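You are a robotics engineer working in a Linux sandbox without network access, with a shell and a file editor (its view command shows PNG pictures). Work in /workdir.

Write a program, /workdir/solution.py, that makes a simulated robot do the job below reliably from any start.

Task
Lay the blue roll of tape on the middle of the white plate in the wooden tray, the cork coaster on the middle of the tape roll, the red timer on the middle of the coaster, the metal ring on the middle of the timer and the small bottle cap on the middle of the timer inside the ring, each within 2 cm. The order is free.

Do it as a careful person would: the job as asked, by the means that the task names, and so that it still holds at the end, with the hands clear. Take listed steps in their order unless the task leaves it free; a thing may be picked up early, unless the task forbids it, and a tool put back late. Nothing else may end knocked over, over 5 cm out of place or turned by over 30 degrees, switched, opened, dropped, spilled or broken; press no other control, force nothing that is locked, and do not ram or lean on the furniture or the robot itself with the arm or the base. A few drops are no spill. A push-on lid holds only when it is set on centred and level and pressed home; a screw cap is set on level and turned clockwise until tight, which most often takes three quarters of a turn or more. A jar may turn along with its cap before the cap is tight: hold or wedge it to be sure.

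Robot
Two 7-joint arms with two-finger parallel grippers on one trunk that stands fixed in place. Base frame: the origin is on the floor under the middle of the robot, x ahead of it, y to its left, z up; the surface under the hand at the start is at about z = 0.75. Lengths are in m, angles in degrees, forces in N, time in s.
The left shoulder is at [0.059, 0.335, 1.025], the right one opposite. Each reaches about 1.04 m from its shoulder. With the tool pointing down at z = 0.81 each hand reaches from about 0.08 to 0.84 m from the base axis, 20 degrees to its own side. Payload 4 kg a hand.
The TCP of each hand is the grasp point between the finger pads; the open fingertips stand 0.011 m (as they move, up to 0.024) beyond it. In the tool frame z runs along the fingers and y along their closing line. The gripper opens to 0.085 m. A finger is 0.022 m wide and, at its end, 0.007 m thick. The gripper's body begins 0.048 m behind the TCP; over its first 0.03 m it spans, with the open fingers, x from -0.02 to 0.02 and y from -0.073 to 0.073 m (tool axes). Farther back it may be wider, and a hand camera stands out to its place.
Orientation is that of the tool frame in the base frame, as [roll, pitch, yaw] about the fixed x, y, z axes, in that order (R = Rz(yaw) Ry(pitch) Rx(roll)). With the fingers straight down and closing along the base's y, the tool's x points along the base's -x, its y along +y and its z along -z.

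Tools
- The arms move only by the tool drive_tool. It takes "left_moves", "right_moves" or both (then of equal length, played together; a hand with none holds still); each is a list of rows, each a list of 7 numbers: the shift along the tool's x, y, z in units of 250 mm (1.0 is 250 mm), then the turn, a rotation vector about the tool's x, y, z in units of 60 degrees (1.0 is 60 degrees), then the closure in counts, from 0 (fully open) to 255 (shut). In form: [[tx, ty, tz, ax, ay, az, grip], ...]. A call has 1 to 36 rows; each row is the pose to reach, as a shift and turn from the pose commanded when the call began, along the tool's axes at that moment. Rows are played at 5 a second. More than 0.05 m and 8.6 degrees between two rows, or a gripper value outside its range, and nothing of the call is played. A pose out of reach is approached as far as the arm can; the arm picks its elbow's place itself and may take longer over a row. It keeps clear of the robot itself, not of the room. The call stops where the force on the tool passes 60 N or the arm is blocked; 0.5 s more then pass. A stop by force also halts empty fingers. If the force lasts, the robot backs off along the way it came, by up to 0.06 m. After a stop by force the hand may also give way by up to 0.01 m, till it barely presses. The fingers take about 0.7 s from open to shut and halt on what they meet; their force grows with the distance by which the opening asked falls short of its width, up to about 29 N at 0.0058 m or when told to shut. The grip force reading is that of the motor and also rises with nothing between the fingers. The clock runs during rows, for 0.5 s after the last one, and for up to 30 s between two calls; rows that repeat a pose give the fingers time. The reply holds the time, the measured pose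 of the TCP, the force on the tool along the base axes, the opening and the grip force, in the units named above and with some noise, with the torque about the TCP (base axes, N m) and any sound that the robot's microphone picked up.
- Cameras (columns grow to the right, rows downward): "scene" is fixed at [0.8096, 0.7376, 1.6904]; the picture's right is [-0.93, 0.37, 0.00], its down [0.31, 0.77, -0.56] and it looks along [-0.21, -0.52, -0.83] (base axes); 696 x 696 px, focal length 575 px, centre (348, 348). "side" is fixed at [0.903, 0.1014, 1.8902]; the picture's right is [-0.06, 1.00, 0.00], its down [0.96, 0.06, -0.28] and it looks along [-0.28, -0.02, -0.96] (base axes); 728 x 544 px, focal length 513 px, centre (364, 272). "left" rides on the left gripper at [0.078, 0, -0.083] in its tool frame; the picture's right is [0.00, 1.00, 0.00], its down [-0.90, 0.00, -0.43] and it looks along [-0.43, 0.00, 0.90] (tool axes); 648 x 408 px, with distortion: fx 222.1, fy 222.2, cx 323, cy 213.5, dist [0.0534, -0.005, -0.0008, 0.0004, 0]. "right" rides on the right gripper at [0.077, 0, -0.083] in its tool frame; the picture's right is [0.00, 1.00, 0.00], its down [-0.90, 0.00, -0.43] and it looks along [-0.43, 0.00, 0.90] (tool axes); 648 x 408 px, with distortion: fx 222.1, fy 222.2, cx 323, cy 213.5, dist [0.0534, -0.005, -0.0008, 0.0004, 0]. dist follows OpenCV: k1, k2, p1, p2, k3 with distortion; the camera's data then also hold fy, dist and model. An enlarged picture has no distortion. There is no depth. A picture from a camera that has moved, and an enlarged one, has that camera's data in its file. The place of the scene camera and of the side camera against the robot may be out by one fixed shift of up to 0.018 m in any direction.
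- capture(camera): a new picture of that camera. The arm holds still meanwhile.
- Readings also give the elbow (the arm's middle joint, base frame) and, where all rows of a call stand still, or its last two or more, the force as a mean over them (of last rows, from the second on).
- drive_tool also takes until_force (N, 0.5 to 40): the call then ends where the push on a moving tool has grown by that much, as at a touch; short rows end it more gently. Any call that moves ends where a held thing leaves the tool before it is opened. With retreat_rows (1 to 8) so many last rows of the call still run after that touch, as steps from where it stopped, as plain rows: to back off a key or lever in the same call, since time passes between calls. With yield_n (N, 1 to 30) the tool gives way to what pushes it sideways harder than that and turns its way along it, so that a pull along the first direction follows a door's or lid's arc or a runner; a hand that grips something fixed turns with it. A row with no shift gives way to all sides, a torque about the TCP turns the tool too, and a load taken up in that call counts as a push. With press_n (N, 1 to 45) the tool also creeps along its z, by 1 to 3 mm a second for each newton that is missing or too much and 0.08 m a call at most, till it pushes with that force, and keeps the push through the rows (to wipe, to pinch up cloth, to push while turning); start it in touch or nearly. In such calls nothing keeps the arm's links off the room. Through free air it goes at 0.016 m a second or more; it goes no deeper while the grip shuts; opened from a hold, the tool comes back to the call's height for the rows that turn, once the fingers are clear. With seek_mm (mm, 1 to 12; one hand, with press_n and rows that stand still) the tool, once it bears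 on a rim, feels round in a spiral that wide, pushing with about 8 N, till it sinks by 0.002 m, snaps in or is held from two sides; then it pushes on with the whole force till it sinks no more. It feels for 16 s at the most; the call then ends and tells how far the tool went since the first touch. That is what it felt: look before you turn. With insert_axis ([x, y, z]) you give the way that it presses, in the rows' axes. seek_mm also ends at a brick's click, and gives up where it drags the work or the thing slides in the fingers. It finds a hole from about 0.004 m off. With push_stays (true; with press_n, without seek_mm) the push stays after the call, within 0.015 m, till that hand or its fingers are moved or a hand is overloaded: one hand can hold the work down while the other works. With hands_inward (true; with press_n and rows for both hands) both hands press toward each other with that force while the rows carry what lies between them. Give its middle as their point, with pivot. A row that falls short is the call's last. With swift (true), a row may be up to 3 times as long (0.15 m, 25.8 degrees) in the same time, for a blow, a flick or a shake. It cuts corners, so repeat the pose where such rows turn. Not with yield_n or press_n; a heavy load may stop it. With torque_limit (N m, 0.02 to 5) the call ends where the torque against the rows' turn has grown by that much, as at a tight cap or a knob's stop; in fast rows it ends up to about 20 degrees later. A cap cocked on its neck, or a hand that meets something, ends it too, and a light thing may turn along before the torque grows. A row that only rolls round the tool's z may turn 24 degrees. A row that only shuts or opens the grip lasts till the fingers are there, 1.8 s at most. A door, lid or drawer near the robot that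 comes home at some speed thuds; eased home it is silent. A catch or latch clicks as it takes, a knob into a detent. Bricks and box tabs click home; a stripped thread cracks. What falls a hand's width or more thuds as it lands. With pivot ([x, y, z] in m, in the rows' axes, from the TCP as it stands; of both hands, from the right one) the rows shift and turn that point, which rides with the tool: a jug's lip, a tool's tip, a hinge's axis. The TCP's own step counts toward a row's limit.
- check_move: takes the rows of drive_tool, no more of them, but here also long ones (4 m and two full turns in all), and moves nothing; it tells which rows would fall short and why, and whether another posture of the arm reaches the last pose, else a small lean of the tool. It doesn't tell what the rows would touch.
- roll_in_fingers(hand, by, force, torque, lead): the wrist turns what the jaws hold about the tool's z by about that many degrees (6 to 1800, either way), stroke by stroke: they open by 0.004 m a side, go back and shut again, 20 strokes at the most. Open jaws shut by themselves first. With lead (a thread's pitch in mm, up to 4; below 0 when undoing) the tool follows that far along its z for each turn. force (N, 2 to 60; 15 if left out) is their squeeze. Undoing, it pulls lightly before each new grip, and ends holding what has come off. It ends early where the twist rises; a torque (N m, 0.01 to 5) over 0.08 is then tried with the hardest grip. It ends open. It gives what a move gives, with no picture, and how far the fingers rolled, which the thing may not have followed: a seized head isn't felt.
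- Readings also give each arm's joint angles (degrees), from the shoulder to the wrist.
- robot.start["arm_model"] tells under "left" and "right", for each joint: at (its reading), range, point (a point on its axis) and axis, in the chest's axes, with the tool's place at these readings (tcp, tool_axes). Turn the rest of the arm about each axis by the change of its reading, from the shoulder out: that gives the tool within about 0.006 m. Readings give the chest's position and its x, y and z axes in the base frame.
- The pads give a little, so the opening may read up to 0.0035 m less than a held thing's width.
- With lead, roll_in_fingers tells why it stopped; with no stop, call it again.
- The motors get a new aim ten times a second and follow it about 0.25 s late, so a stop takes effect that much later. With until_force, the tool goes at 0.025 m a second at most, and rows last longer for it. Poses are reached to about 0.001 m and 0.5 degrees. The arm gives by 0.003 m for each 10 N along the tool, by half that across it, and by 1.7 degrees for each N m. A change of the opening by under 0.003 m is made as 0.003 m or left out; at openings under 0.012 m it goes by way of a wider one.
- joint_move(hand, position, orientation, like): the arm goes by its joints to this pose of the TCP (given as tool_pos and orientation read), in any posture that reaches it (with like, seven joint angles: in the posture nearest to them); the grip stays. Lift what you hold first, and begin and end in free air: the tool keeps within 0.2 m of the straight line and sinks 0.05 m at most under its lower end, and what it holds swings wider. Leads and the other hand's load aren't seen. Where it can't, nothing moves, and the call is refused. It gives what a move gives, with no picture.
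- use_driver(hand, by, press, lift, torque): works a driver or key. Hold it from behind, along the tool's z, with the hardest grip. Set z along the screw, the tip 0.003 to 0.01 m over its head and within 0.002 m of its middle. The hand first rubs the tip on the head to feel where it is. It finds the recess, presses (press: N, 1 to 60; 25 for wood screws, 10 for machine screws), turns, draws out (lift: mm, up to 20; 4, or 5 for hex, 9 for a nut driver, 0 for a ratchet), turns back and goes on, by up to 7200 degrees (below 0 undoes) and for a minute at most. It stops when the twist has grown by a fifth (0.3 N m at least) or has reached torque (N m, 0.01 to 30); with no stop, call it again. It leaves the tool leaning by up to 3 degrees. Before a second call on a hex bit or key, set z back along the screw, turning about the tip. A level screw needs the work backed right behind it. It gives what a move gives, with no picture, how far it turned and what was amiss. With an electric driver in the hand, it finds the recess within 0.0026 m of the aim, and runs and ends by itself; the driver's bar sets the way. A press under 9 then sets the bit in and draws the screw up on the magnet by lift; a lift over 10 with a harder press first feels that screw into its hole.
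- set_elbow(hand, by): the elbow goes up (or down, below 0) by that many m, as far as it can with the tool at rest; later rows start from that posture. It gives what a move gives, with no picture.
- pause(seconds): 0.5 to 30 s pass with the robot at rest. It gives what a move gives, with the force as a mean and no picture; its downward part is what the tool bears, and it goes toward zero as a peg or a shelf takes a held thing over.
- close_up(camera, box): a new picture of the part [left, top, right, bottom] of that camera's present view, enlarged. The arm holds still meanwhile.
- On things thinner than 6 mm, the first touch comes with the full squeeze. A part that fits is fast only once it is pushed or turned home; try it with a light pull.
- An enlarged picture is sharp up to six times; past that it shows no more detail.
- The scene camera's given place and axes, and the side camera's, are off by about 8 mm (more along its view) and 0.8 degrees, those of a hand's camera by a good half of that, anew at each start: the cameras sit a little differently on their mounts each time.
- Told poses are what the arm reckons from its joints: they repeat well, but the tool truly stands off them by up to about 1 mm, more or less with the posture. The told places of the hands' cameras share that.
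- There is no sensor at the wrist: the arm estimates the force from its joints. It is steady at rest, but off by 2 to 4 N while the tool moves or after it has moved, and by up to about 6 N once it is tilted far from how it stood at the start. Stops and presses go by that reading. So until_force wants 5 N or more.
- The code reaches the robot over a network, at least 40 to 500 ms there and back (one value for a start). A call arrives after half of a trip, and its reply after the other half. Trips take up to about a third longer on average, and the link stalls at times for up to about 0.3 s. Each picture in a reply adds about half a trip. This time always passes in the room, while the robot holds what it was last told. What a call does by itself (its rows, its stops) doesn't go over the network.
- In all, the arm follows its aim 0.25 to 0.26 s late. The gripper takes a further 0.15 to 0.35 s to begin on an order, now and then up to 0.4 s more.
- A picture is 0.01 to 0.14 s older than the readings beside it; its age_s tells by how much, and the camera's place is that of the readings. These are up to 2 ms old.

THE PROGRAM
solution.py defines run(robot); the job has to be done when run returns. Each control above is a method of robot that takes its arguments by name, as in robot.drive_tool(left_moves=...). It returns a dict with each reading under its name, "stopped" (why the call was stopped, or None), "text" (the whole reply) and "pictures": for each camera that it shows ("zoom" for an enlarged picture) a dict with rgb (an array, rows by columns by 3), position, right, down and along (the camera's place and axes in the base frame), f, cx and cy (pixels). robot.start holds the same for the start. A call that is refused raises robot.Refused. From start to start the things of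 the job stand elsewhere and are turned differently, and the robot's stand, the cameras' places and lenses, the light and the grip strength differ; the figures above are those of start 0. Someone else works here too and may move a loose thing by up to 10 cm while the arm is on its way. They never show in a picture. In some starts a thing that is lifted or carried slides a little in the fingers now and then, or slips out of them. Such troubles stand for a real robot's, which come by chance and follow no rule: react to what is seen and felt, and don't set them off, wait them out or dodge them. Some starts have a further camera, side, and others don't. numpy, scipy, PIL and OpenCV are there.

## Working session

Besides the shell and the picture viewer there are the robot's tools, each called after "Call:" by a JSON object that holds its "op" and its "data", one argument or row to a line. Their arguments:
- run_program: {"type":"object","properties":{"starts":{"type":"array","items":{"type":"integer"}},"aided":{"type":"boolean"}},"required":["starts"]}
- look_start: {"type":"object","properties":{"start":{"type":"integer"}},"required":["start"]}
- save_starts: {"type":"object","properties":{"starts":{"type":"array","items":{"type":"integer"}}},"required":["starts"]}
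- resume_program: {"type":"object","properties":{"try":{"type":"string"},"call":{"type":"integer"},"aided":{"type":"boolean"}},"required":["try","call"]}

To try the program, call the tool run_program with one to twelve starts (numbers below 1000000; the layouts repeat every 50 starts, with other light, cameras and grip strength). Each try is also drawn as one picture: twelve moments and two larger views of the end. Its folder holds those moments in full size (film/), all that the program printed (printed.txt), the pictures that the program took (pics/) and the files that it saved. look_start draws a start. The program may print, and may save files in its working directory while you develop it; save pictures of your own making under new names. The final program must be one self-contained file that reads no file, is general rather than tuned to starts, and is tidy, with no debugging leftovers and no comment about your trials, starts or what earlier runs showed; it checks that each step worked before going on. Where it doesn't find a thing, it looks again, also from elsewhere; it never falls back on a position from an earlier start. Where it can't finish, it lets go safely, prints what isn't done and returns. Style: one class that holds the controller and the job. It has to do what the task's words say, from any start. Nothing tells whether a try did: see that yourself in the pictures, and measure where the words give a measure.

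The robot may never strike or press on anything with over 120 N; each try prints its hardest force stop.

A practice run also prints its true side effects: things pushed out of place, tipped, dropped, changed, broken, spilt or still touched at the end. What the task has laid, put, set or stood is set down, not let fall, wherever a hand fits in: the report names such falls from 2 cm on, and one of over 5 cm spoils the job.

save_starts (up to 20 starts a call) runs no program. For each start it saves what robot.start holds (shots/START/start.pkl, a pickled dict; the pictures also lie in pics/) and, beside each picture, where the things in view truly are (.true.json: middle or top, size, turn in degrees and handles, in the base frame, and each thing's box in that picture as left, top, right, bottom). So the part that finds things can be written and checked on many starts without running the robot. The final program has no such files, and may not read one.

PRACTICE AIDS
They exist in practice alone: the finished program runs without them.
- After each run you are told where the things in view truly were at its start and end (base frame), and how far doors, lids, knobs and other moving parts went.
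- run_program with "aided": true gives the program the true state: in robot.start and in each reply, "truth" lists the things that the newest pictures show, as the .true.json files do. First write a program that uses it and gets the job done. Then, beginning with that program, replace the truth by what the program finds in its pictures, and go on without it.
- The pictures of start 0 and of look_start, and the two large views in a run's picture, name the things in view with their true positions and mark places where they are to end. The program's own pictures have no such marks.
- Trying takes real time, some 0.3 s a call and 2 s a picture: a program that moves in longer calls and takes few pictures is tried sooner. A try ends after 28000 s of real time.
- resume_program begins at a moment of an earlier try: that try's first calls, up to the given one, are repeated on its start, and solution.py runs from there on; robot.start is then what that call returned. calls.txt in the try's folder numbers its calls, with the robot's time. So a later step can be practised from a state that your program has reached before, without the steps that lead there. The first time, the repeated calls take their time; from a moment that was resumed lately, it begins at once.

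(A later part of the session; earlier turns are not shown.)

```bash
cd /workdir; mkdir -p dev; cat > dev/common.py <<'E'
import pickle, json, glob, os, numpy as np
def load(s):
    d=pickle.load(open(f'/workdir/shots/{s}/start.pkl','rb'))
    T={}
    for f in glob.glob(f'/workdir/shots/{s}/pics/*.true.json'):
        cam=os.path.basename(f).split('_')[1].split('.')[0]
        for t in json.load(open(f))['things']:
            key=t['name']+('_top' if 'top' in t else '')
            T.setdefault(key,dict(t)).setdefault('boxes',{})
            if 'box' in t: T[key]['boxes'][cam]=t['box']
    return d,T
def starts():
    return sorted(int(os.path.basename(p)) for p in glob.glob('/workdir/shots/*'))
E
cd dev; python3 -c "
from common import *
for s in starts():
    d,T=load(s)
    print(s,list(d['pictures']),d['left_tool_pos'],d['right_tool_pos'],d['left_orientation'], d['chest position'])
    for k,t in T.items():
        if k=='dial' or k.endswith('_top'): continue
        print('    ',k,t['centre'],t.get('size'),t.get('yaw'),t.get('foot_top_z'),list(t['boxes']))
" | head -170
```

```text
0 ['scene', 'right', 'left', 'side'] [0.5163, 0.1684, 1.0063] [0.4327, -0.1549, 1.0778] [180.0, 0.0, 180.0] [0.0001, 0.0002, 1.0248]
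     masking tape [0.757, 0.574, 0.762] [0.112, 0.112, 0.025] 57.0 [0.75, 0.775] ['side', 'scene', 'right', 'left']
     coaster [0.422, -0.179, 0.753] [0.1, 0.1, 0.006] 39.0 [0.75, 0.756] ['side', 'scene', 'right', 'left']
     kitchen timer [0.734, -0.399, 0.767] [0.062, 0.062, 0.034] -3.0 [0.75, 0.784] ['side', 'scene', 'left']
     napkin ring [0.486, 0.202, 0.764] [0.046, 0.046, 0.028] 31.0 [0.75, 0.778] ['side', 'scene', 'right', 'left']
     lid [0.77, 0.416, 0.756] [0.032, 0.032, 0.013] -90.0 [0.75, 0.763] ['side', 'scene', 'right']
     side plate [0.73, 0.066, 0.769] [0.2, 0.197, 0.02] -90.0 [0.759, 0.779] ['side', 'scene', 'right', 'left']
     wooden tray [0.73, 0.066, 0.781] [0.46, 0.31, 0.062] -90.0 [0.75, 0.812] ['side', 'scene', 'right', 'left']
1 ['scene', 'right', 'left', 'side'] [0.4561, 0.5901, 1.0263] [0.4645, -0.2816, 1.0659] [-180.0, 0.1, -180.0] [-0.0, -0.0, 1.0247]
     masking tape [0.828, 0.359, 0.762] [0.112, 0.112, 0.025] -70.0 [0.75, 0.775] ['side', 'scene', 'right', 'left']
     coaster [0.519, -0.091, 0.753] [0.1, 0.1, 0.006] -112.0 [0.75, 0.756] ['side', 'scene', 'right']
     kitchen timer [0.475, -0.472, 0.767] [0.062, 0.062, 0.034] 114.0 [0.75, 0.784] ['side', 'scene', 'right']
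     napkin ring [0.664, 0.23, 0.764] [0.046, 0.046, 0.028] 152.0 [0.75, 0.778] ['side', 'scene', 'right', 'left']
     lid [0.82, 0.182, 0.756] [0.032, 0.032, 0.013] -90.0 [0.75, 0.763] ['side', 'scene', 'right', 'left']
     side plate [0.78, -0.168, 0.769] [0.2, 0.197, 0.02] -90.0 [0.759, 0.779] ['side', 'scene', 'right', 'left']
2 ['scene', 'right', 'left', 'side'] [0.4999, 0.214, 1.0051] [0.4869, -0.2403, 1.0463] [-180.0, 0.1, -180.0] [-0.0001, -0.0002, 1.0247]
     masking tape [0.537, 0.586, 0.762] [0.112, 0.112, 0.025] 47.0 [0.75, 0.775] ['side', 'scene', 'left']
     coaster [0.462, -0.176, 0.753] [0.1, 0.1, 0.006] 111.0 [0.75, 0.756] ['side', 'scene', 'right', 'left']
     kitchen timer [0.621, -0.504, 0.767] [0.062, 0.062, 0.034] 113.0 [0.75, 0.784] ['side', 'scene', 'right']
     napkin ring [0.474, 0.273, 0.764] [0.046, 0.046, 0.028] -164.0 [0.75, 0.778] ['side', 'scene', 'right', 'left']
     lid [0.77, 0.435, 0.756] [0.032, 0.032, 0.013] -90.0 [0.75, 0.763] ['side', 'scene', 'right']
     side plate [0.73, 0.085, 0.769] [0.2, 0.197, 0.02] -90.0 [0.759, 0.779] ['side', 'scene', 'right', 'left']
     wooden tray [0.73, 0.085, 0.781] [0.46, 0.31, 0.062] -90.0 [0.75, 0.812] ['side', 'scene', 'right', 'left']
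3 ['scene', 'right', 'left', 'side'] [0.376, 0.0108, 1.0015] [0.4426, -0.3151, 1.079] [180.0, 0.0, -180.0] [0.0001, 0.0001, 1.0247]
     masking tape [0.454, 0.255, 0.762] [0.112, 0.112, 0.025] -97.0 [0.75, 0.775] ['side', 'scene', 'right', 'left']
     coaster [0.437, -0.329, 0.753] [0.1, 0.1, 0.006] -8.0 [0.75, 0.756] ['side', 'scene', 'right', 'left']
     kitchen timer [0.619, -0.474, 0.767] [0.062, 0.062, 0.034] -168.0 [0.75, 0.784] ['side', 'scene', 'right', 'left']
     napkin ring [0.427, -0.037, 0.764] [0.046, 0.046, 0.028] -2.0 [0.75, 0.778] ['side', 'scene', 'right', 'left']
     lid [0.77, 0.253, 0.756] [0.032, 0.032, 0.013] -90.0 [0.75, 0.763] ['side', 'scene', 'right', 'left']
     side plate [0.73, -0.097, 0.769] [0.2, 0.197, 0.02] -90.0 [0.759, 0.779] ['side', 'scene', 'right', 'left']
     wooden tray [0.73, -0.097, 0.781] [0.46, 0.31, 0.062] -90.0 [0.75, 0.812] ['side', 'scene', 'right', 'left']
4 ['scene', 'right', 'left', 'side'] [0.4453, 0.1156, 1.085] [0.5117, -0.3629, 1.0333] [180.0, 0.0, -179.9] [0.0, -0.0, 1.0248]
     masking tape [0.537, 0.323, 0.762] [0.112, 0.112, 0.025] 114.0 [0.75, 0.775] ['side', 'scene', 'left']
     coaster [0.473, -0.293, 0.753] [0.1, 0.1, 0.006] 71.0 [0.75, 0.756] ['side', 'scene', 'right', 'left']
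     kitchen timer [0.513, -0.426, 0.767] [0.062, 0.062, 0.034] -87.0 [0.75, 0.784] ['side', 'scene', 'right', 'left']
     napkin ring [0.423, 0.151, 0.764] [0.046, 0.046, 0.028] -35.0 [0.75, 0.778] ['side', 'scene', 'left']
     lid [0.771, 0.35, 0.756] [0.032, 0.032, 0.013] -90.0 [0.75, 0.763] ['side', 'scene']
     side plate [0.731, 0.0, 0.769] [0.2, 0.197, 0.02] -90.0 [0.759, 0.779] ['side', 'scene', 'right', 'left']
     wooden tray [0.731, 0.0, 0.781] [0.46, 0.31, 0.062] -90.0 [0.75, 0.812] ['side', 'scene', 'right', 'left']
5 ['scene', 'right', 'left', 'side'] [0.4805, 0.2536, 0.9951] [0.515, -0.1736, 1.0107] [180.0, 0.0, 180.0] [-0.0002, -0.0001, 1.0248]
     masking tape [0.362, 0.332, 0.762] [0.112, 0.112, 0.025] 99.0 [0.75, 0.775] ['side', 'scene', 'left']
     coaster [0.399, 0.023, 0.753] [0.1, 0.1, 0.006] -136.0 [0.75, 0.756] ['side', 'scene', 'right', 'left']
     kitchen timer [0.386, -0.266, 0.767] [0.062, 0.062, 0.034] -94.0 [0.75, 0.784] ['side', 'scene', 'right']
     napkin ring [0.534, 0.365, 0.764] [0.046, 0.046, 0.028] -46.0 [0.75, 0.778] ['side', 'scene', 'left']
     lid [0.72, 0.303, 0.756] [0.032, 0.032, 0.013] -90.0 [0.75, 0.763] ['side', 'scene', 'right', 'left']
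     side plate [0.68, -0.047, 0.769] [0.2, 0.197, 0.02] -90.0 [0.759, 0.779] ['side', 'scene', 'right', 'left']
     wooden tray [0.68, -0.047, 0.781] [0.46, 0.31, 0.062] -90.0 [0.75, 0.812] ['side', 'scene', 'right', 'left']
     marker pen [0.767, -0.453, 0.759] [0.018, 0.018, 0.124] -110.0 [0.746, 0.772] ['side', 'right']
6 ['scene', 'right', 'left', 'side'] [0.4294, 0.164, 1.0818] [0.421, -0.1848, 1.0912] [179.9, 0.0, -180.0] [0.0001, -0.0, 1.0248]
     masking tape [0.48, 0.462, 0.762] [0.112, 0.112, 0.025] -68.0 [0.75, 0.775] ['side', 'scene', 'right', 'left']
     coaster [0.464, -0.425, 0.753] [0.1, 0.1, 0.006] -122.0 [0.75, 0.756] ['side', 'scene', 'right', 'left']
     kitchen timer [0.516, -0.289, 0.767] [0.062, 0.062, 0.034] -94.0 [0.75, 0.784] ['side', 'scene', 'right', 'left']
     napkin ring [0.434, 0.234, 0.764] [0.046, 0.046, 0.028] 39.0 [0.75, 0.778] ['side', 'scene', 'right', 'left']
     lid [0.77, 0.27, 0.756] [0.032, 0.032, 0.013] -90.0 [0.75, 0.763] ['side', 'scene', 'right', 'left']
7 ['scene', 'right', 'left', 'side'] [0.5228, 0.1483, 1.0155] [0.4576, -0.2935, 1.0663] [180.0, 0.0, -180.0] [0.0001, -0.0, 1.0249]
     masking tape [0.508, 0.341, 0.762] [0.112, 0.112, 0.025] 109.0 [0.75, 0.775] ['side', 'scene', 'right', 'left']
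     coaster [0.464, -0.151, 0.753] [0.1, 0.1, 0.006] -38.0 [0.75, 0.756] ['side', 'scene', 'right', 'left']
     kitchen timer [0.533, -0.546, 0.767] [0.062, 0.062, 0.034] -40.0 [0.75, 0.784] ['side', 'scene', 'right']
     napkin ring [0.451, 0.174, 0.764] [0.046, 0.046, 0.028] -145.0 [0.75, 0.778] ['side', 'scene', 'right', 'left']
     lid [0.766, 0.3, 0.756] [0.032, 0.032, 0.013] -90.0 [0.75, 0.763] ['side', 'scene', 'right', 'left']
     side plate [0.726, -0.05, 0.769] [0.2, 0.197, 0.02] -90.0 [0.759, 0.779] ['side', 'scene', 'right', 'left']
     wooden tray [0.726, -0.05, 0.781] [0.46, 0.31, 0.062] -90.0 [0.75, 0.812] ['side', 'scene', 'right', 'left']
8 ['scene', 'right', 'left', 'side'] [0.4451, 0.1139, 1.0945] [0.4901, -0.3916, 1.0298] [-180.0, 0.0, -180.0] [0.0001, -0.0, 1.0249]
     masking tape [0.481, 0.477, 0.762] [0.112, 0.112, 0.025] -123.0 [0.75, 0.775] ['side', 'scene', 'left']
     coaster [0.462, -0.356, 0.753] [0.1, 0.1, 0.006] -124.0 [0.75, 0.756] ['side', 'scene', 'right', 'left']
     kitchen timer [0.398, -0.496, 0.767] [0.062, 0.062, 0.034] -21.0 [0.75, 0.784] ['side', 'scene', 'right']
     napkin ring [0.376, 0.258, 0.764] [0.046, 0.046, 0.028] 84.0 [0.75, 0.778] ['side', 'scene', 'left']
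     lid [0.77, 0.33, 0.756] [0.032, 0.032, 0.013] -90.0 [0.75, 0.763] ['side', 'scene']
     marker pen [0.817, -0.453, 0.759] [0.018, 0.018, 0.124] -110.0 [0.746, 0.772] ['side', 'scene', 'right', 'left']
9 ['scene', 'right', 'left', 'side'] [0.5101, 0.1867, 1.0017] [0.4732, -0.2672, 1.0299] [179.9, -0.1, 179.9] [0.0, 0.0, 1.0249]
     masking tape [0.709, 0.447, 0.762] [0.112, 0.112, 0.025] 151.0 [0.75, 0.775] ['side', 'scene', 'right', 'left']
     coaster [0.34, -0.157, 0.753] [0.1, 0.1, 0.006] 98.0 [0.75, 0.756] ['side', 'scene', 'right', 'left']
     kitchen timer [0.537, -0.405, 0.767] [0.062, 0.062, 0.034] 122.0 [0.75, 0.784] ['side', 'scene', 'right']
     napkin ring [0.397, 0.408, 0.764] [0.046, 0.046, 0.028] 35.0 [0.75, 0.778] ['side', 'scene', 'left']
     lid [0.677, 0.3, 0.756] [0.032, 0.032, 0.013] -90.0 [0.75, 0.763] ['side', 'scene', 'right', 'left']
     side plate [0.637, -0.05, 0.769] [0.2, 0.197, 0.02] -90.0 [0.759, 0.779] ['side', 'scene', 'right', 'left']
     wooden tray [0.637, -0.05, 0.781] [0.46, 0.31, 0.062] -90.0 [0.75, 0.812] ['side', 'scene', 'right', 'left']
10 ['scene', 'right', 'left', 'side'] [0.452, 0.0877, 1.0464] [0.4755, -0.2633, 1.0506] [-179.9, 0.1, 180.0] [0.0001, 0.0001, 1.0247]
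     masking tape [0.711, 0.476, 0.762] [0.112, 0.112, 0.025] -105.0 [0.75, 0.775] ['side', 'scene', 'right', 'left']
     coaster [0.353, -0.255, 0.753] [0.1, 0.1, 0.006] -161.0 [0.75, 0.756] ['side', 'scene', 'right', 'left']
     kitchen timer [0.459, -0.408, 0.767] [0.062, 0.062, 0.034] -143.0 [0.75, 0.784] ['side', 'scene', 'right', 'left']
     napkin ring [0.363, 0.108, 0.764] [0.046, 0.046, 0.028] 64.0 [0.75, 0.778] ['side', 'scene', 'right', 'left']
     lid [0.72, 0.274, 0.756] [0.032, 0.032, 0.013] -90.0 [0.75, 0.763] ['side', 'scene', 'right', 'left']
     side plate [0.68, -0.076, 0.769] [0.2, 0.197, 0.02] -90.0 [0.759, 0.779] ['side', 'scene', 'right', 'left']
     wooden tray [0.68, -0.076, 0.781] [0.46, 0.31, 0.062] -90.0 [0.75, 0.812] ['side', 'scene', 'right', 'left']
11 ['scene', 'right', 'left', 'side'] [0.4945, 0.225, 1.0482] [0.4328, -0.1563, 1.0547] [-180.0, 0.0, 180.0] [-0.0001, 0.0001, 1.0247]
     masking tape [0.51, 0.547, 0.762] [0.112, 0.112, 0.025] -158.0 [0.75, 0.775] ['side', 'scene', 'left']
     coaster [0.467, -0.147, 0.753] [0.1, 0.1, 0.006] -150.0 [0.75, 0.756] ['side', 'scene', 'right', 'left']
     kitchen timer [0.626, -0.284, 0.767] [0.062, 0.062, 0.034] 114.0 [0.75, 0.784] ['side', 'scene', 'right', 'left']
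     napkin ring [0.535, 0.354, 0.764] [0.046, 0.046, 0.028] -6.0 [0.75, 0.778] ['side', 'scene', 'right', 'left']
     lid [0.77, 0.458, 0.756] [0.032, 0.032, 0.013] -90.0 [0.75, 0.763] ['side', 'scene', 'right']
     side plate [0.73, 0.108, 0.769] [0.2, 0.197, 0.02] -90.0 [0.759, 0.779] ['side', 'scene', 'right', 'left']
     wooden tray [0.73, 0.108, 0.781] [0.46, 0.31, 0.062] -90.0 [0.75, 0.812] ['side', 'scene', 'right', 'left']
12 ['scene', 'right', 'left', 'side'] [0.4538, 0.0729, 1.0867] [0.5317, -0.3983, 0.9971] [-179.9, 0.0, 179.9] [-0.0001, 0.0001, 1.0248]
     masking tape [0.393, 0.235, 0.762] [0.112, 0.112, 0.025] -90.0 [0.75, 0.775] ['side', 'scene', 'left']
     coaster [0.424, -0.165, 0.753] [0.1, 0.1, 0.006] -14.0 [0.75, 0.756] ['side', 'scene', 'right', 'left']
     kitchen timer [0.506, -0.436, 0.767] [0.062, 0.062, 0.034] -178.0 [0.75, 0.784] ['side', 'scene', 'right', 'left']
     napkin ring [0.506, -0.017, 0.764] [0.046, 0.046, 0.028] 115.0 [0.75, 0.778] ['side', 'scene', 'right', 'left']
     lid [0.77, 0.177, 0.756] [0.032, 0.032, 0.013] -90.0 [0.75, 0.763] ['side', 'scene', 'right', 'left']
     marker pen [0.817, -0.503, 0.759] [0.018, 0.018, 0.124] -110.0 [0.746, 0.772] ['side', 'right', 'left']
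     side plate [0.73, -0.173, 0.769] [0.2, 0.197, 0.02] -90.0 [0.759, 0.779] ['side', 'scene', 'right', 'left']
     wooden tray [0.73, -0.173, 0.781] [0.46, 0.31, 0.062] -90.0 [0.75, 0.812] ['side', 'scene', 'right', 'left']
     marker cap [0.866, -0.519, 0.758] [0.018, 0.021, 0.042] -110.0 [0.745, 0.772] ['right', 'left']
13 ['scene', 'right', 'left', 'side'] [0.4519, 0.0885, 1.0464] [0.4367, -0.3238, 1.0858] [-179.9, 0.1, 180.0] [0.0001, -0.0001, 1.0247]
     masking tape [0.592, 0.301, 0.762] [0.112, 0.112, 0.025] 101.0 [0.75, 0.775] ['side', 'scene', 'right', 'left']
     coaster [0.405, -0.099, 0.753] [0.1, 0.1, 0.006] 117.0 [0.75, 0.756] ['side', 'scene', 'right', 'left']
     kitchen timer [0.566, -0.561, 0.767] [0.062, 0.062, 0.034] -61.0 [0.75, 0.784] ['side', 'scene', 'right', 'left']
     napkin ring [0.47, 0.138, 0.764] [0.046, 0.046, 0.028] -161.0 [0.75, 0.778] ['side', 'scene', 'right', 'left']
     lid [0.77, 0.189, 0.756] [0.032, 0.032, 0.013] -90.0 [0.75, 0.763] ['side', 'scene', 'right', 'left']
14 ['scene', 'right', 'left', 'side'] [0.4995, 0.2136, 1.0479] [0.4344, -0.1505, 1.0541] [-180.0, 0.0, 179.9] [0.0, -0.0, 1.0248]
     masking tape [0.569, 0.491, 0.762] [0.112, 0.112, 0.025] -74.0 [0.75, 0.775] ['side', 'scene', 'right', 'left']
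     coaster [0.511, -0.014, 0.753] [0.1, 0.1, 0.006] 157.0 [0.75, 0.756] ['side', 'scene', 'right', 'left']
     kitchen timer [0.554, -0.403, 0.767] [0.062, 0.062, 0.034] 64.0 [0.75, 0.784] ['side', 'scene', 'right']
     napkin ring [0.499, 0.274, 0.764] [0.046, 0.046, 0.028] -12.0 [0.75, 0.778] ['side', 'scene', 'right', 'left']
     lid [0.82, 0.463, 0.756] [0.032, 0.032, 0.013] -90.0 [0.75, 0.763] ['side', 'scene', 'right']
     side plate [0.78, 0.113, 0.769] [0.2, 0.197, 0.02] -90.0 [0.759, 0.779] ['side', 'scene', 'right', 'left']
     wooden tray [0.78, 0.113, 0.781] [0.46, 0.31, 0.062] -90.0 [0.75, 0.812] ['side', 'scene', 'right', 'left']
15 ['scene', 'right', 'left', 'side'] [0.4343, 0.1534, 1.051] [0.4651, -0.2811, 1.061] [-180.0, 0.1, -179.9] [0.0001, -0.0001, 1.0248]
     masking tape [0.579, 0.399, 0.762] [0.112, 0.112, 0.025] 22.0 [0.75, 0.775] ['side', 'scene', 'right', 'left']
     coaster [0.396, -0.033, 0.753] [0.1, 0.1, 0.006] -161.0 [0.75, 0.756] ['side', 'scene', 'right', 'left']
     kitchen timer [0.613, -0.528, 0.767] [0.062, 0.062, 0.034] 56.0 [0.75, 0.784] ['side', 'scene', 'right', 'left']
     napkin ring [0.459, 0.139, 0.764] [0.046, 0.046, 0.028] -121.0 [0.75, 0.778] ['side', 'scene', 'right', 'left']
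     lid [0.805, 0.35, 0.756] [0.032, 0.032, 0.013] -90.0 [0.75, 0.763] ['side', 'scene', 'right', 'left']
16 ['scene', 'right', 'left', 'side'] [0.4437, 0.1205, 1.0402] [0.5069, -0.3449, 1.0225] [-180.0, 0.0, 179.9] [0.0, -0.0002, 1.025]
     masking tape [0.465, 0.47, 0.762] [0.112, 0.112, 0.025] 151.0 [0.75, 0.775] ['side', 'scene', 'left']
     coaster [0.411, -0.158, 0.753] [0.1, 0.1, 0.006] -102.0 [0.75, 0.756] ['side', 'scene', 'right', 'left']
     kitchen timer [0.446, -0.519, 0.767] [0.062, 0.062, 0.034] 114.0 [0.75, 0.784] ['side', 'scene', 'right']
     napkin ring [0.433, 0.304, 0.764] [0.046, 0.046, 0.028] 175.0 [0.75, 0.778] ['side', 'scene', 'left']
     lid [0.77, 0.283, 0.756] [0.032, 0.032, 0.013] -90.0 [0.75, 0.763] ['side', 'scene', 'right', 'left']
     marker pen [0.817, -0.503, 0.759] [0.018, 0.018, 0.124] -110.0 [0.746, 0.772] ['side', 'right', 'left']
     side plate [0.73, -0.067, 0.769] [0.2, 0.197, 0.02] -90.0 [0.759, 0.779] ['side', 'scene', 'right', 'left']
     wooden tray [0.73, -0.067, 0.781] [0.46, 0.31, 0.062] -90.0 [0.75, 0.812] ['side', 'scene', 'right', 'left']
17 ['scene', 'right', 'left', 'side'] [0.5062, 0.1982, 1.0003] [0.5038, -0.2039, 0.9998] [-180.0, -0.1, -180.0] [0.0001, -0.0001, 1.0248]
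     masking tape [0.604, 0.442, 0.762] [0.112, 0.112, 0.025] 77.0 [0.75, 0.775] ['side', 'scene', 'left']
     coaster [0.475, 0.057, 0.753] [0.1, 0.1, 0.006] -17.0 [0.75, 0.756] ['side', 'scene', 'right', 'left']
     kitchen timer [0.549, -0.317, 0.767] [0.062, 0.062, 0.034] -120.0 [0.75, 0.784] ['side', 'scene', 'right', 'left']
     napkin ring [0.529, 0.307, 0.764] [0.046, 0.046, 0.028] -161.0 [0.75, 0.778] ['side', 'scene', 'right', 'left']
     lid [0.815, 0.35, 0.756] [0.032, 0.032, 0.013] -90.0 [0.75, 0.763] ['side', 'scene', 'right', 'left']
     side plate [0.775, 0.0, 0.769] [0.2, 0.197, 0.02] -90.0 [0.759, 0.779] ['side', 'scene', 'right', 'left']
     wooden tray [0.775, 0.0, 0.781] [0.46, 0.31, 0.062] -90.0 [0.75, 0.812] ['side', 'scene', 'right', 'left']
18 ['scene', 'right', 'left', 'side'] [0.4187, 0.1897, 1.0943] [0.5002, -0.2127, 1.0293] [-180.0, 0.0, 179.9] [0.0001, -0.0001, 1.0249]
     masking tape [0.458, 0.402, 0.762] [0.112, 0.112, 0.025] -140.0 [0.75, 0.775] ['side', 'scene', 'left']
     coaster [0.511, 0.017, 0.753] [0.1, 0.1, 0.006] 133.0 [0.75, 0.756] ['side', 'scene', 'right', 'left']
     kitchen timer [0.491, -0.318, 0.767] [0.062, 0.062, 0.034] 23.0 [0.75, 0.784] ['side', 'scene', 'right', 'left']
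     napkin ring [0.472, 0.205, 0.764] [0.046, 0.046, 0.028] 87.0 [0.75, 0.778] ['side', 'scene', 'right', 'left']
     lid [0.82, 0.284, 0.756] [0.032, 0.032, 0.013] -90.0 [0.75, 0.763] ['side', 'scene', 'right', 'left']
     side plate [0.78, -0.066, 0.769] [0.2, 0.197, 0.02] -90.0 [0.759, 0.779] ['side', 'scene', 'right', 'left']
     wooden tray [0.78, -0.066, 0.781] [0.46, 0.31, 0.062] -90.0 [0.75, 0.812] ['side', 'scene', 'right', 'left']
19 ['scene', 'right', 'left', 'side'] [0.4486, 0.1014, 1.0718] [0.4359, -0.3246, 1.0883] [180.0, 0.0, -180.0] [0.0002, 0.0, 1.0248]
     masking tape [0.714, 0.392, 0.762] [0.112, 0.112, 0.025] 34.0 [0.75, 0.775] ['side', 'scene', 'right', 'left']
     coaster [0.447, -0.177, 0.753] [0.1, 0.1, 0.006] 180.0 [0.75, 0.756] ['side', 'scene', 'right', 'left']
     kitchen timer [0.457, -0.49, 0.767] [0.062, 0.062, 0.034] -95.0 [0.75, 0.784] ['side', 'scene', 'right', 'left']
     napkin ring [0.504, 0.302, 0.764] [0.046, 0.046, 0.028] 118.0 [0.75, 0.778] ['side', 'scene', 'right', 'left']
     lid [0.77, 0.185, 0.756] [0.032, 0.032, 0.013] -90.0 [0.75, 0.763] ['side', 'scene', 'right', 'left']
20 ['scene', 'right', 'left', 'side'] [0.4437, 0.1199, 1.078] [0.4679, -0.2768, 1.0688] [-180.0, 0.0, -180.0] [0.0001, 0.0, 1.0249]
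     masking tape [0.643, 0.418, 0.762] [0.112, 0.112, 0.025] -160.0 [0.75, 0.775] ['side', 'scene', 'right', 'left']
     coaster [0.373, -0.091, 0.753] [0.1, 0.1, 0.006] -90.0 [0.75, 0.756] ['side', 'scene', 'right', 'left']
     kitchen timer [0.512, -0.437, 0.767] [0.062, 0.062, 0.034] 27.0 [0.75, 0.784] ['side', 'scene', 'right', 'left']
     napkin ring [0.523, 0.356, 0.764] [0.046, 0.046, 0.028] -66.0 [0.75, 0.778] ['side', 'scene', 'left']
     lid [0.72, 0.265, 0.756] [0.032, 0.032, 0.013] -90.0 [0.75, 0.763] ['side', 'scene', 'right', 'left']
     side plate [0.68, -0.085, 0.769] [0.2, 0.197, 0.02] -90.0 [0.759, 0.779] ['side', 'scene', 'right', 'left']
     wooden tray [0.68, -0.085, 0.781] [0.46, 0.31, 0.062] -90.0 [0.75, 0.812] ['side', 'scene', 'right', 'left']
21 ['scene', 'right', 'left', 'side'] [0.3764, -0.0071, 0.9892] [0.4808, -0.582, 1.0604] [-180.0, 0.0, 180.0] [-0.0001, 0.0001, 1.0249]
     masking tape [0.529, 0.176, 0.762] [0.112, 0.112, 0.025] 179.0 [0.75, 0.775] ['side', 'scene', 'left']
     coaster [0.438, -0.509, 0.753] [0.1, 0.1, 0.006] -69.0 [0.75, 0.756] ['side', 'scene', 'right', 'left']
     kitchen timer [0.556, -0.517, 0.767] [0.062, 0.062, 0.034] 88.0 [0.75, 0.784] ['side', 'scene', 'right', 'left']
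     napkin ring [0.399, -0.07, 0.764] [0.046, 0.046, 0.028] 161.0 [0.75, 0.778] ['side', 'scene', 'right', 'left']
     lid [0.77, 0.226, 0.756] [0.032, 0.032, 0.013] -90.0 [0.75, 0.763] ['side', 'scene']
     side plate [0.73, -0.124, 0.769] [0.2, 0.197, 0.02] -90.0 [0.759, 0.779] ['side', 'scene', 'right', 'left']
     wooden tray [0.73, -0.124, 0.781] [0.46, 0.31, 0.062] -90.0 [0.75, 0.812] ['side', 'scene', 'right', 'left']Traceback (most recent call last):
  File "<string>", line 8, in <module>
    print('    ',k,t['centre'],t.get('size'),t.get('yaw'),t.get('foot_top_z'),list(t['boxes']))
    ~~~~~^^^^^^^^^^^^^^^^^^^^^^^^^^^^^^^^^^^^^^^^^^^^^^^^^^^^^^^^^^^^^^^^^^^^^^^^^^^^^^^^^^^^^^
BrokenPipeError: [Errno 32] Broken pipe
```

```bash
cd /workdir/dev; python3 -c "
from common import *
import cv2
S=starts()
for k in range(0,40,12):
    ims=[]
    for s in S[k:k+12]:
        d,T=load(s)
        im=d['pictures']['scene']['rgb'][:,:,::-1].copy()
        im=cv2.resize(im,(480,480),interpolation=cv2.INTER_AREA)
        cv2.putText(im,str(s),(5,25),0,0.9,(0,255,255),2)
        ims.append(im)
    while len(ims)<12: ims.append(np.zeros_like(ims[0]))
    cv2.imwrite(f'm_scene{k}.png',np.vstack([np.hstack(ims[i:i+4]) for i in (0,4,8)]))
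for s in S:
    d,T=load(s)
    print(s,[ (c,p['rgb'].shape[:2],round(p['f']),np.round(p['position'],2).tolist()) for c,p in d['pictures'].items() if c in('scene','side')], d['pictures']['left']['rgb'].shape, d['pictures']['left']['f'], d['pictures']['left'].get('dist'), d['pictures']['left'].get('model'))
"
```

```text
0 [('scene', (696, 696), 575, [0.81, 0.74, 1.69]), ('side', (544, 728), 513, [0.9, 0.1, 1.89])] (408, 648, 3) 222.1 [ 0.0534 -0.005  -0.0008  0.0004  0.    ] radial
1 [('scene', (696, 696), 575, [1.05, 0.53, 1.67]), ('side', (544, 728), 498, [0.89, -0.06, 1.88])] (408, 648, 3) 222.1 [ 0.0534 -0.005  -0.0008  0.0004  0.    ] radial
2 [('scene', (696, 696), 679, [0.81, 0.91, 1.5]), ('side', (544, 728), 684, [0.9, 0.24, 2.28])] (408, 648, 3) 222.1 [ 0.0534 -0.005  -0.0008  0.0004  0.    ] radial
3 [('scene', (696, 696), 536, [0.99, 0.17, 1.68]), ('side', (544, 728), 747, [0.84, -0.22, 2.16])] (408, 648, 3) 222.1 [ 0.0534 -0.005  -0.0008  0.0004  0.    ] radial
4 [('scene', (696, 696), 663, [0.79, -0.75, 1.42]), ('side', (544, 728), 619, [0.78, -0.2, 1.79])] (408, 648, 3) 222.1 [ 0.0534 -0.005  -0.0008  0.0004  0.    ] radial
5 [('scene', (696, 696), 681, [0.94, 0.51, 1.47]), ('side', (544, 728), 534, [0.1, 0.05, 1.74])] (408, 648, 3) 222.1 [ 0.0534 -0.005  -0.0008  0.0004  0.    ] radial
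6 [('scene', (696, 696), 705, [0.96, -0.44, 1.66]), ('side', (544, 728), 529, [0.63, 0.17, 1.89])] (408, 648, 3) 222.1 [ 0.0534 -0.005  -0.0008  0.0004  0.    ] radial
7 [('scene', (696, 696), 908, [1.02, -1.07, 1.66]), ('side', (544, 728), 542, [0.67, -0.08, 1.89])] (408, 648, 3) 222.1 [ 0.0534 -0.005  -0.0008  0.0004  0.    ] radial
8 [('scene', (696, 696), 854, [0.14, 1.07, 1.69]), ('side', (544, 728), 540, [0.6, 0.12, 1.91])] (408, 648, 3) 222.1 [ 0.0534 -0.005  -0.0008  0.0004  0.    ] radial
9 [('scene', (696, 696), 812, [0.93, 0.7, 1.96]), ('side', (544, 728), 448, [0.46, 0.29, 1.84])] (408, 648, 3) 222.1 [ 0.0534 -0.005  -0.0008  0.0004  0.    ] radial
10 [('scene', (696, 696), 659, [0.46, -0.78, 1.43]), ('side', (544, 728), 740, [0.64, -0.1, 2.23])] (408, 648, 3) 222.1 [ 0.0534 -0.005  -0.0008  0.0004  0.    ] radial
11 [('scene', (696, 696), 617, [0.96, -0.51, 1.44]), ('side', (544, 728), 567, [0.67, 0.09, 1.85])] (408, 648, 3) 222.1 [ 0.0534 -0.005  -0.0008  0.0004  0.    ] radial
12 [('scene', (696, 696), 691, [0.98, -0.61, 1.5]), ('side', (544, 728), 625, [0.56, 0.15, 1.83])] (408, 648, 3) 222.1 [ 0.0534 -0.005  -0.0008  0.0004  0.    ] radial
13 [('scene', (696, 696), 934, [0.97, -0.98, 1.81]), ('side', (544, 728), 583, [0.75, -0.43, 1.81])] (408, 648, 3) 222.1 [ 0.0534 -0.005  -0.0008  0.0004  0.    ] radial
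14 [('scene', (696, 696), 610, [1.01, 0.51, 1.68]), ('side', (544, 728), 740, [0.73, 0.13, 2.25])] (408, 648, 3) 222.1 [ 0.0534 -0.005  -0.0008  0.0004  0.    ] radial
15 [('scene', (696, 696), 518, [1.01, 0.31, 1.71]), ('side', (544, 728), 718, [0.71, 0.07, 2.24])] (408, 648, 3) 222.1 [ 0.0534 -0.005  -0.0008  0.0004  0.    ] radial
16 [('scene', (696, 696), 600, [0.84, 0.57, 1.68]), ('side', (544, 728), 532, [0.81, -0.07, 1.89])] (408, 648, 3) 222.1 [ 0.0534 -0.005  -0.0008  0.0004  0.    ] radial
17 [('scene', (696, 696), 633, [0.81, -0.6, 1.5]), ('side', (544, 728), 568, [0.73, -0.0, 1.83])] (408, 648, 3) 222.1 [ 0.0534 -0.005  -0.0008  0.0004  0.    ] radial
18 [('scene', (696, 696), 833, [1.04, -0.81, 1.68]), ('side', (544, 728), 546, [0.84, 0.15, 1.78])] (408, 648, 3) 222.1 [ 0.0534 -0.005  -0.0008  0.0004  0.    ] radial
19 [('scene', (696, 696), 632, [0.91, 0.63, 1.5]), ('side', (544, 728), 478, [0.61, 0.04, 1.88])] (408, 648, 3) 222.1 [ 0.0534 -0.005  -0.0008  0.0004  0.    ] radial
20 [('scene', (696, 696), 597, [0.91, -0.7, 1.39]), ('side', (544, 728), 528, [0.72, 0.18, 1.82])] (408, 648, 3) 222.1 [ 0.0534 -0.005  -0.0008  0.0004  0.    ] radial
21 [('scene', (696, 696), 924, [0.95, -0.8, 1.95]), ('side', (544, 728), 550, [0.62, -0.17, 1.85])] (408, 648, 3) 222.1 [ 0.0534 -0.005  -0.0008  0.0004  0.    ] radial
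22 [('scene', (696, 696), 609, [0.83, 0.3, 1.66]), ('side', (544, 728), 747, [0.53, -0.02, 2.17])] (408, 648, 3) 222.1 [ 0.0534 -0.005  -0.0008  0.0004  0.    ] radial
23 [('scene', (696, 696), 626, [0.79, 0.66, 1.68]), ('side', (544, 728), 537, [0.64, 0.09, 1.89])] (408, 648, 3) 222.1 [ 0.0534 -0.005  -0.0008  0.0004  0.    ] radial
24 [('scene', (696, 696), 956, [0.81, -1.1, 1.63]), ('side', (544, 728), 545, [0.42, -0.18, 1.85])] (408, 648, 3) 222.1 [ 0.0534 -0.005  -0.0008  0.0004  0.    ] radial
25 [('scene', (696, 696), 563, [0.98, 0.56, 1.76]), ('side', (544, 728), 526, [0.95, -0.15, 1.89])] (408, 648, 3) 222.1 [ 0.0534 -0.005  -0.0008  0.0004  0.    ] radial
26 [('scene', (696, 696), 671, [0.56, 0.76, 1.41]), ('side', (544, 728), 569, [0.2, 0.02, 1.83])] (408, 648, 3) 222.1 [ 0.0534 -0.005  -0.0008  0.0004  0.    ] radial
27 [('scene', (696, 696), 637, [0.88, 0.51, 1.63]), ('side', (544, 728), 535, [0.71, -0.07, 1.87])] (408, 648, 3) 222.1 [ 0.0534 -0.005  -0.0008  0.0004  0.    ] radial
28 [('scene', (696, 696), 817, [1.06, -0.52, 2.0]), ('side', (544, 728), 570, [0.94, 0.22, 1.88])] (408, 648, 3) 222.1 [ 0.0534 -0.005  -0.0008  0.0004  0.    ] radial
29 [('scene', (696, 696), 635, [0.9, 0.62, 1.68]), ('side', (544, 728), 470, [0.34, 0.35, 1.84])] (408, 648, 3) 222.1 [ 0.0534 -0.005  -0.0008  0.0004  0.    ] radial
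30 [('scene', (696, 696), 663, [0.89, -0.46, 1.6]), ('side', (544, 728), 747, [0.69, -0.01, 2.17])] (408, 648, 3) 222.1 [ 0.0534 -0.005  -0.0008  0.0004  0.    ] radial
31 [('scene', (696, 696), 535, [0.9, 0.55, 1.54]), ('side', (544, 728), 558, [0.83, 0.01, 1.8])] (408, 648, 3) 222.1 [ 0.0534 -0.005  -0.0008  0.0004  0.    ] radial
32 [('scene', (696, 696), 928, [0.93, 0.79, 1.97]), ('side', (544, 728), 555, [0.77, 0.2, 1.9])] (408, 648, 3) 222.1 [ 0.0534 -0.005  -0.0008  0.0004  0.    ] radial
33 [('scene', (696, 696), 644, [0.33, 0.77, 1.57]), ('side', (544, 728), 564, [0.81, -0.18, 1.86])] (408, 648, 3) 222.1 [ 0.0534 -0.005  -0.0008  0.0004  0.    ] radial
34 [('scene', (696, 696), 551, [0.8, 0.57, 1.73]), ('side', (544, 728), 491, [0.84, -0.05, 1.91])] (408, 648, 3) 222.1 [ 0.0534 -0.005  -0.0008  0.0004  0.    ] radial
35 [('scene', (696, 696), 577, [1.06, 0.78, 1.58]), ('side', (544, 728), 544, [0.78, -0.03, 1.88])] (408, 648, 3) 222.1 [ 0.0534 -0.005  -0.0008  0.0004  0.    ] radial
36 [('scene', (696, 696), 956, [0.57, -0.85, 1.74]), ('side', (544, 728), 527, [0.71, -0.16, 1.77])] (408, 648, 3) 222.1 [ 0.0534 -0.005  -0.0008  0.0004  0.    ] radial
37 [('scene', (696, 696), 801, [0.93, 0.8, 2.09]), ('side', (544, 728), 514, [0.97, -0.08, 1.91])] (408, 648, 3) 222.1 [ 0.0534 -0.005  -0.0008  0.0004  0.    ] radial
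38 [('scene', (696, 696), 701, [0.92, -0.68, 1.38]), ('side', (544, 728), 465, [0.58, 0.05, 1.8])] (408, 648, 3) 222.1 [ 0.0534 -0.005  -0.0008  0.0004  0.    ] radial
39 [('scene', (696, 696), 652, [1.0, -0.33, 1.61]), ('side', (544, 728), 601, [0.78, 0.18, 1.82])] (408, 648, 3) 222.1 [ 0.0534 -0.005  -0.0008  0.0004  0.    ] radial
```

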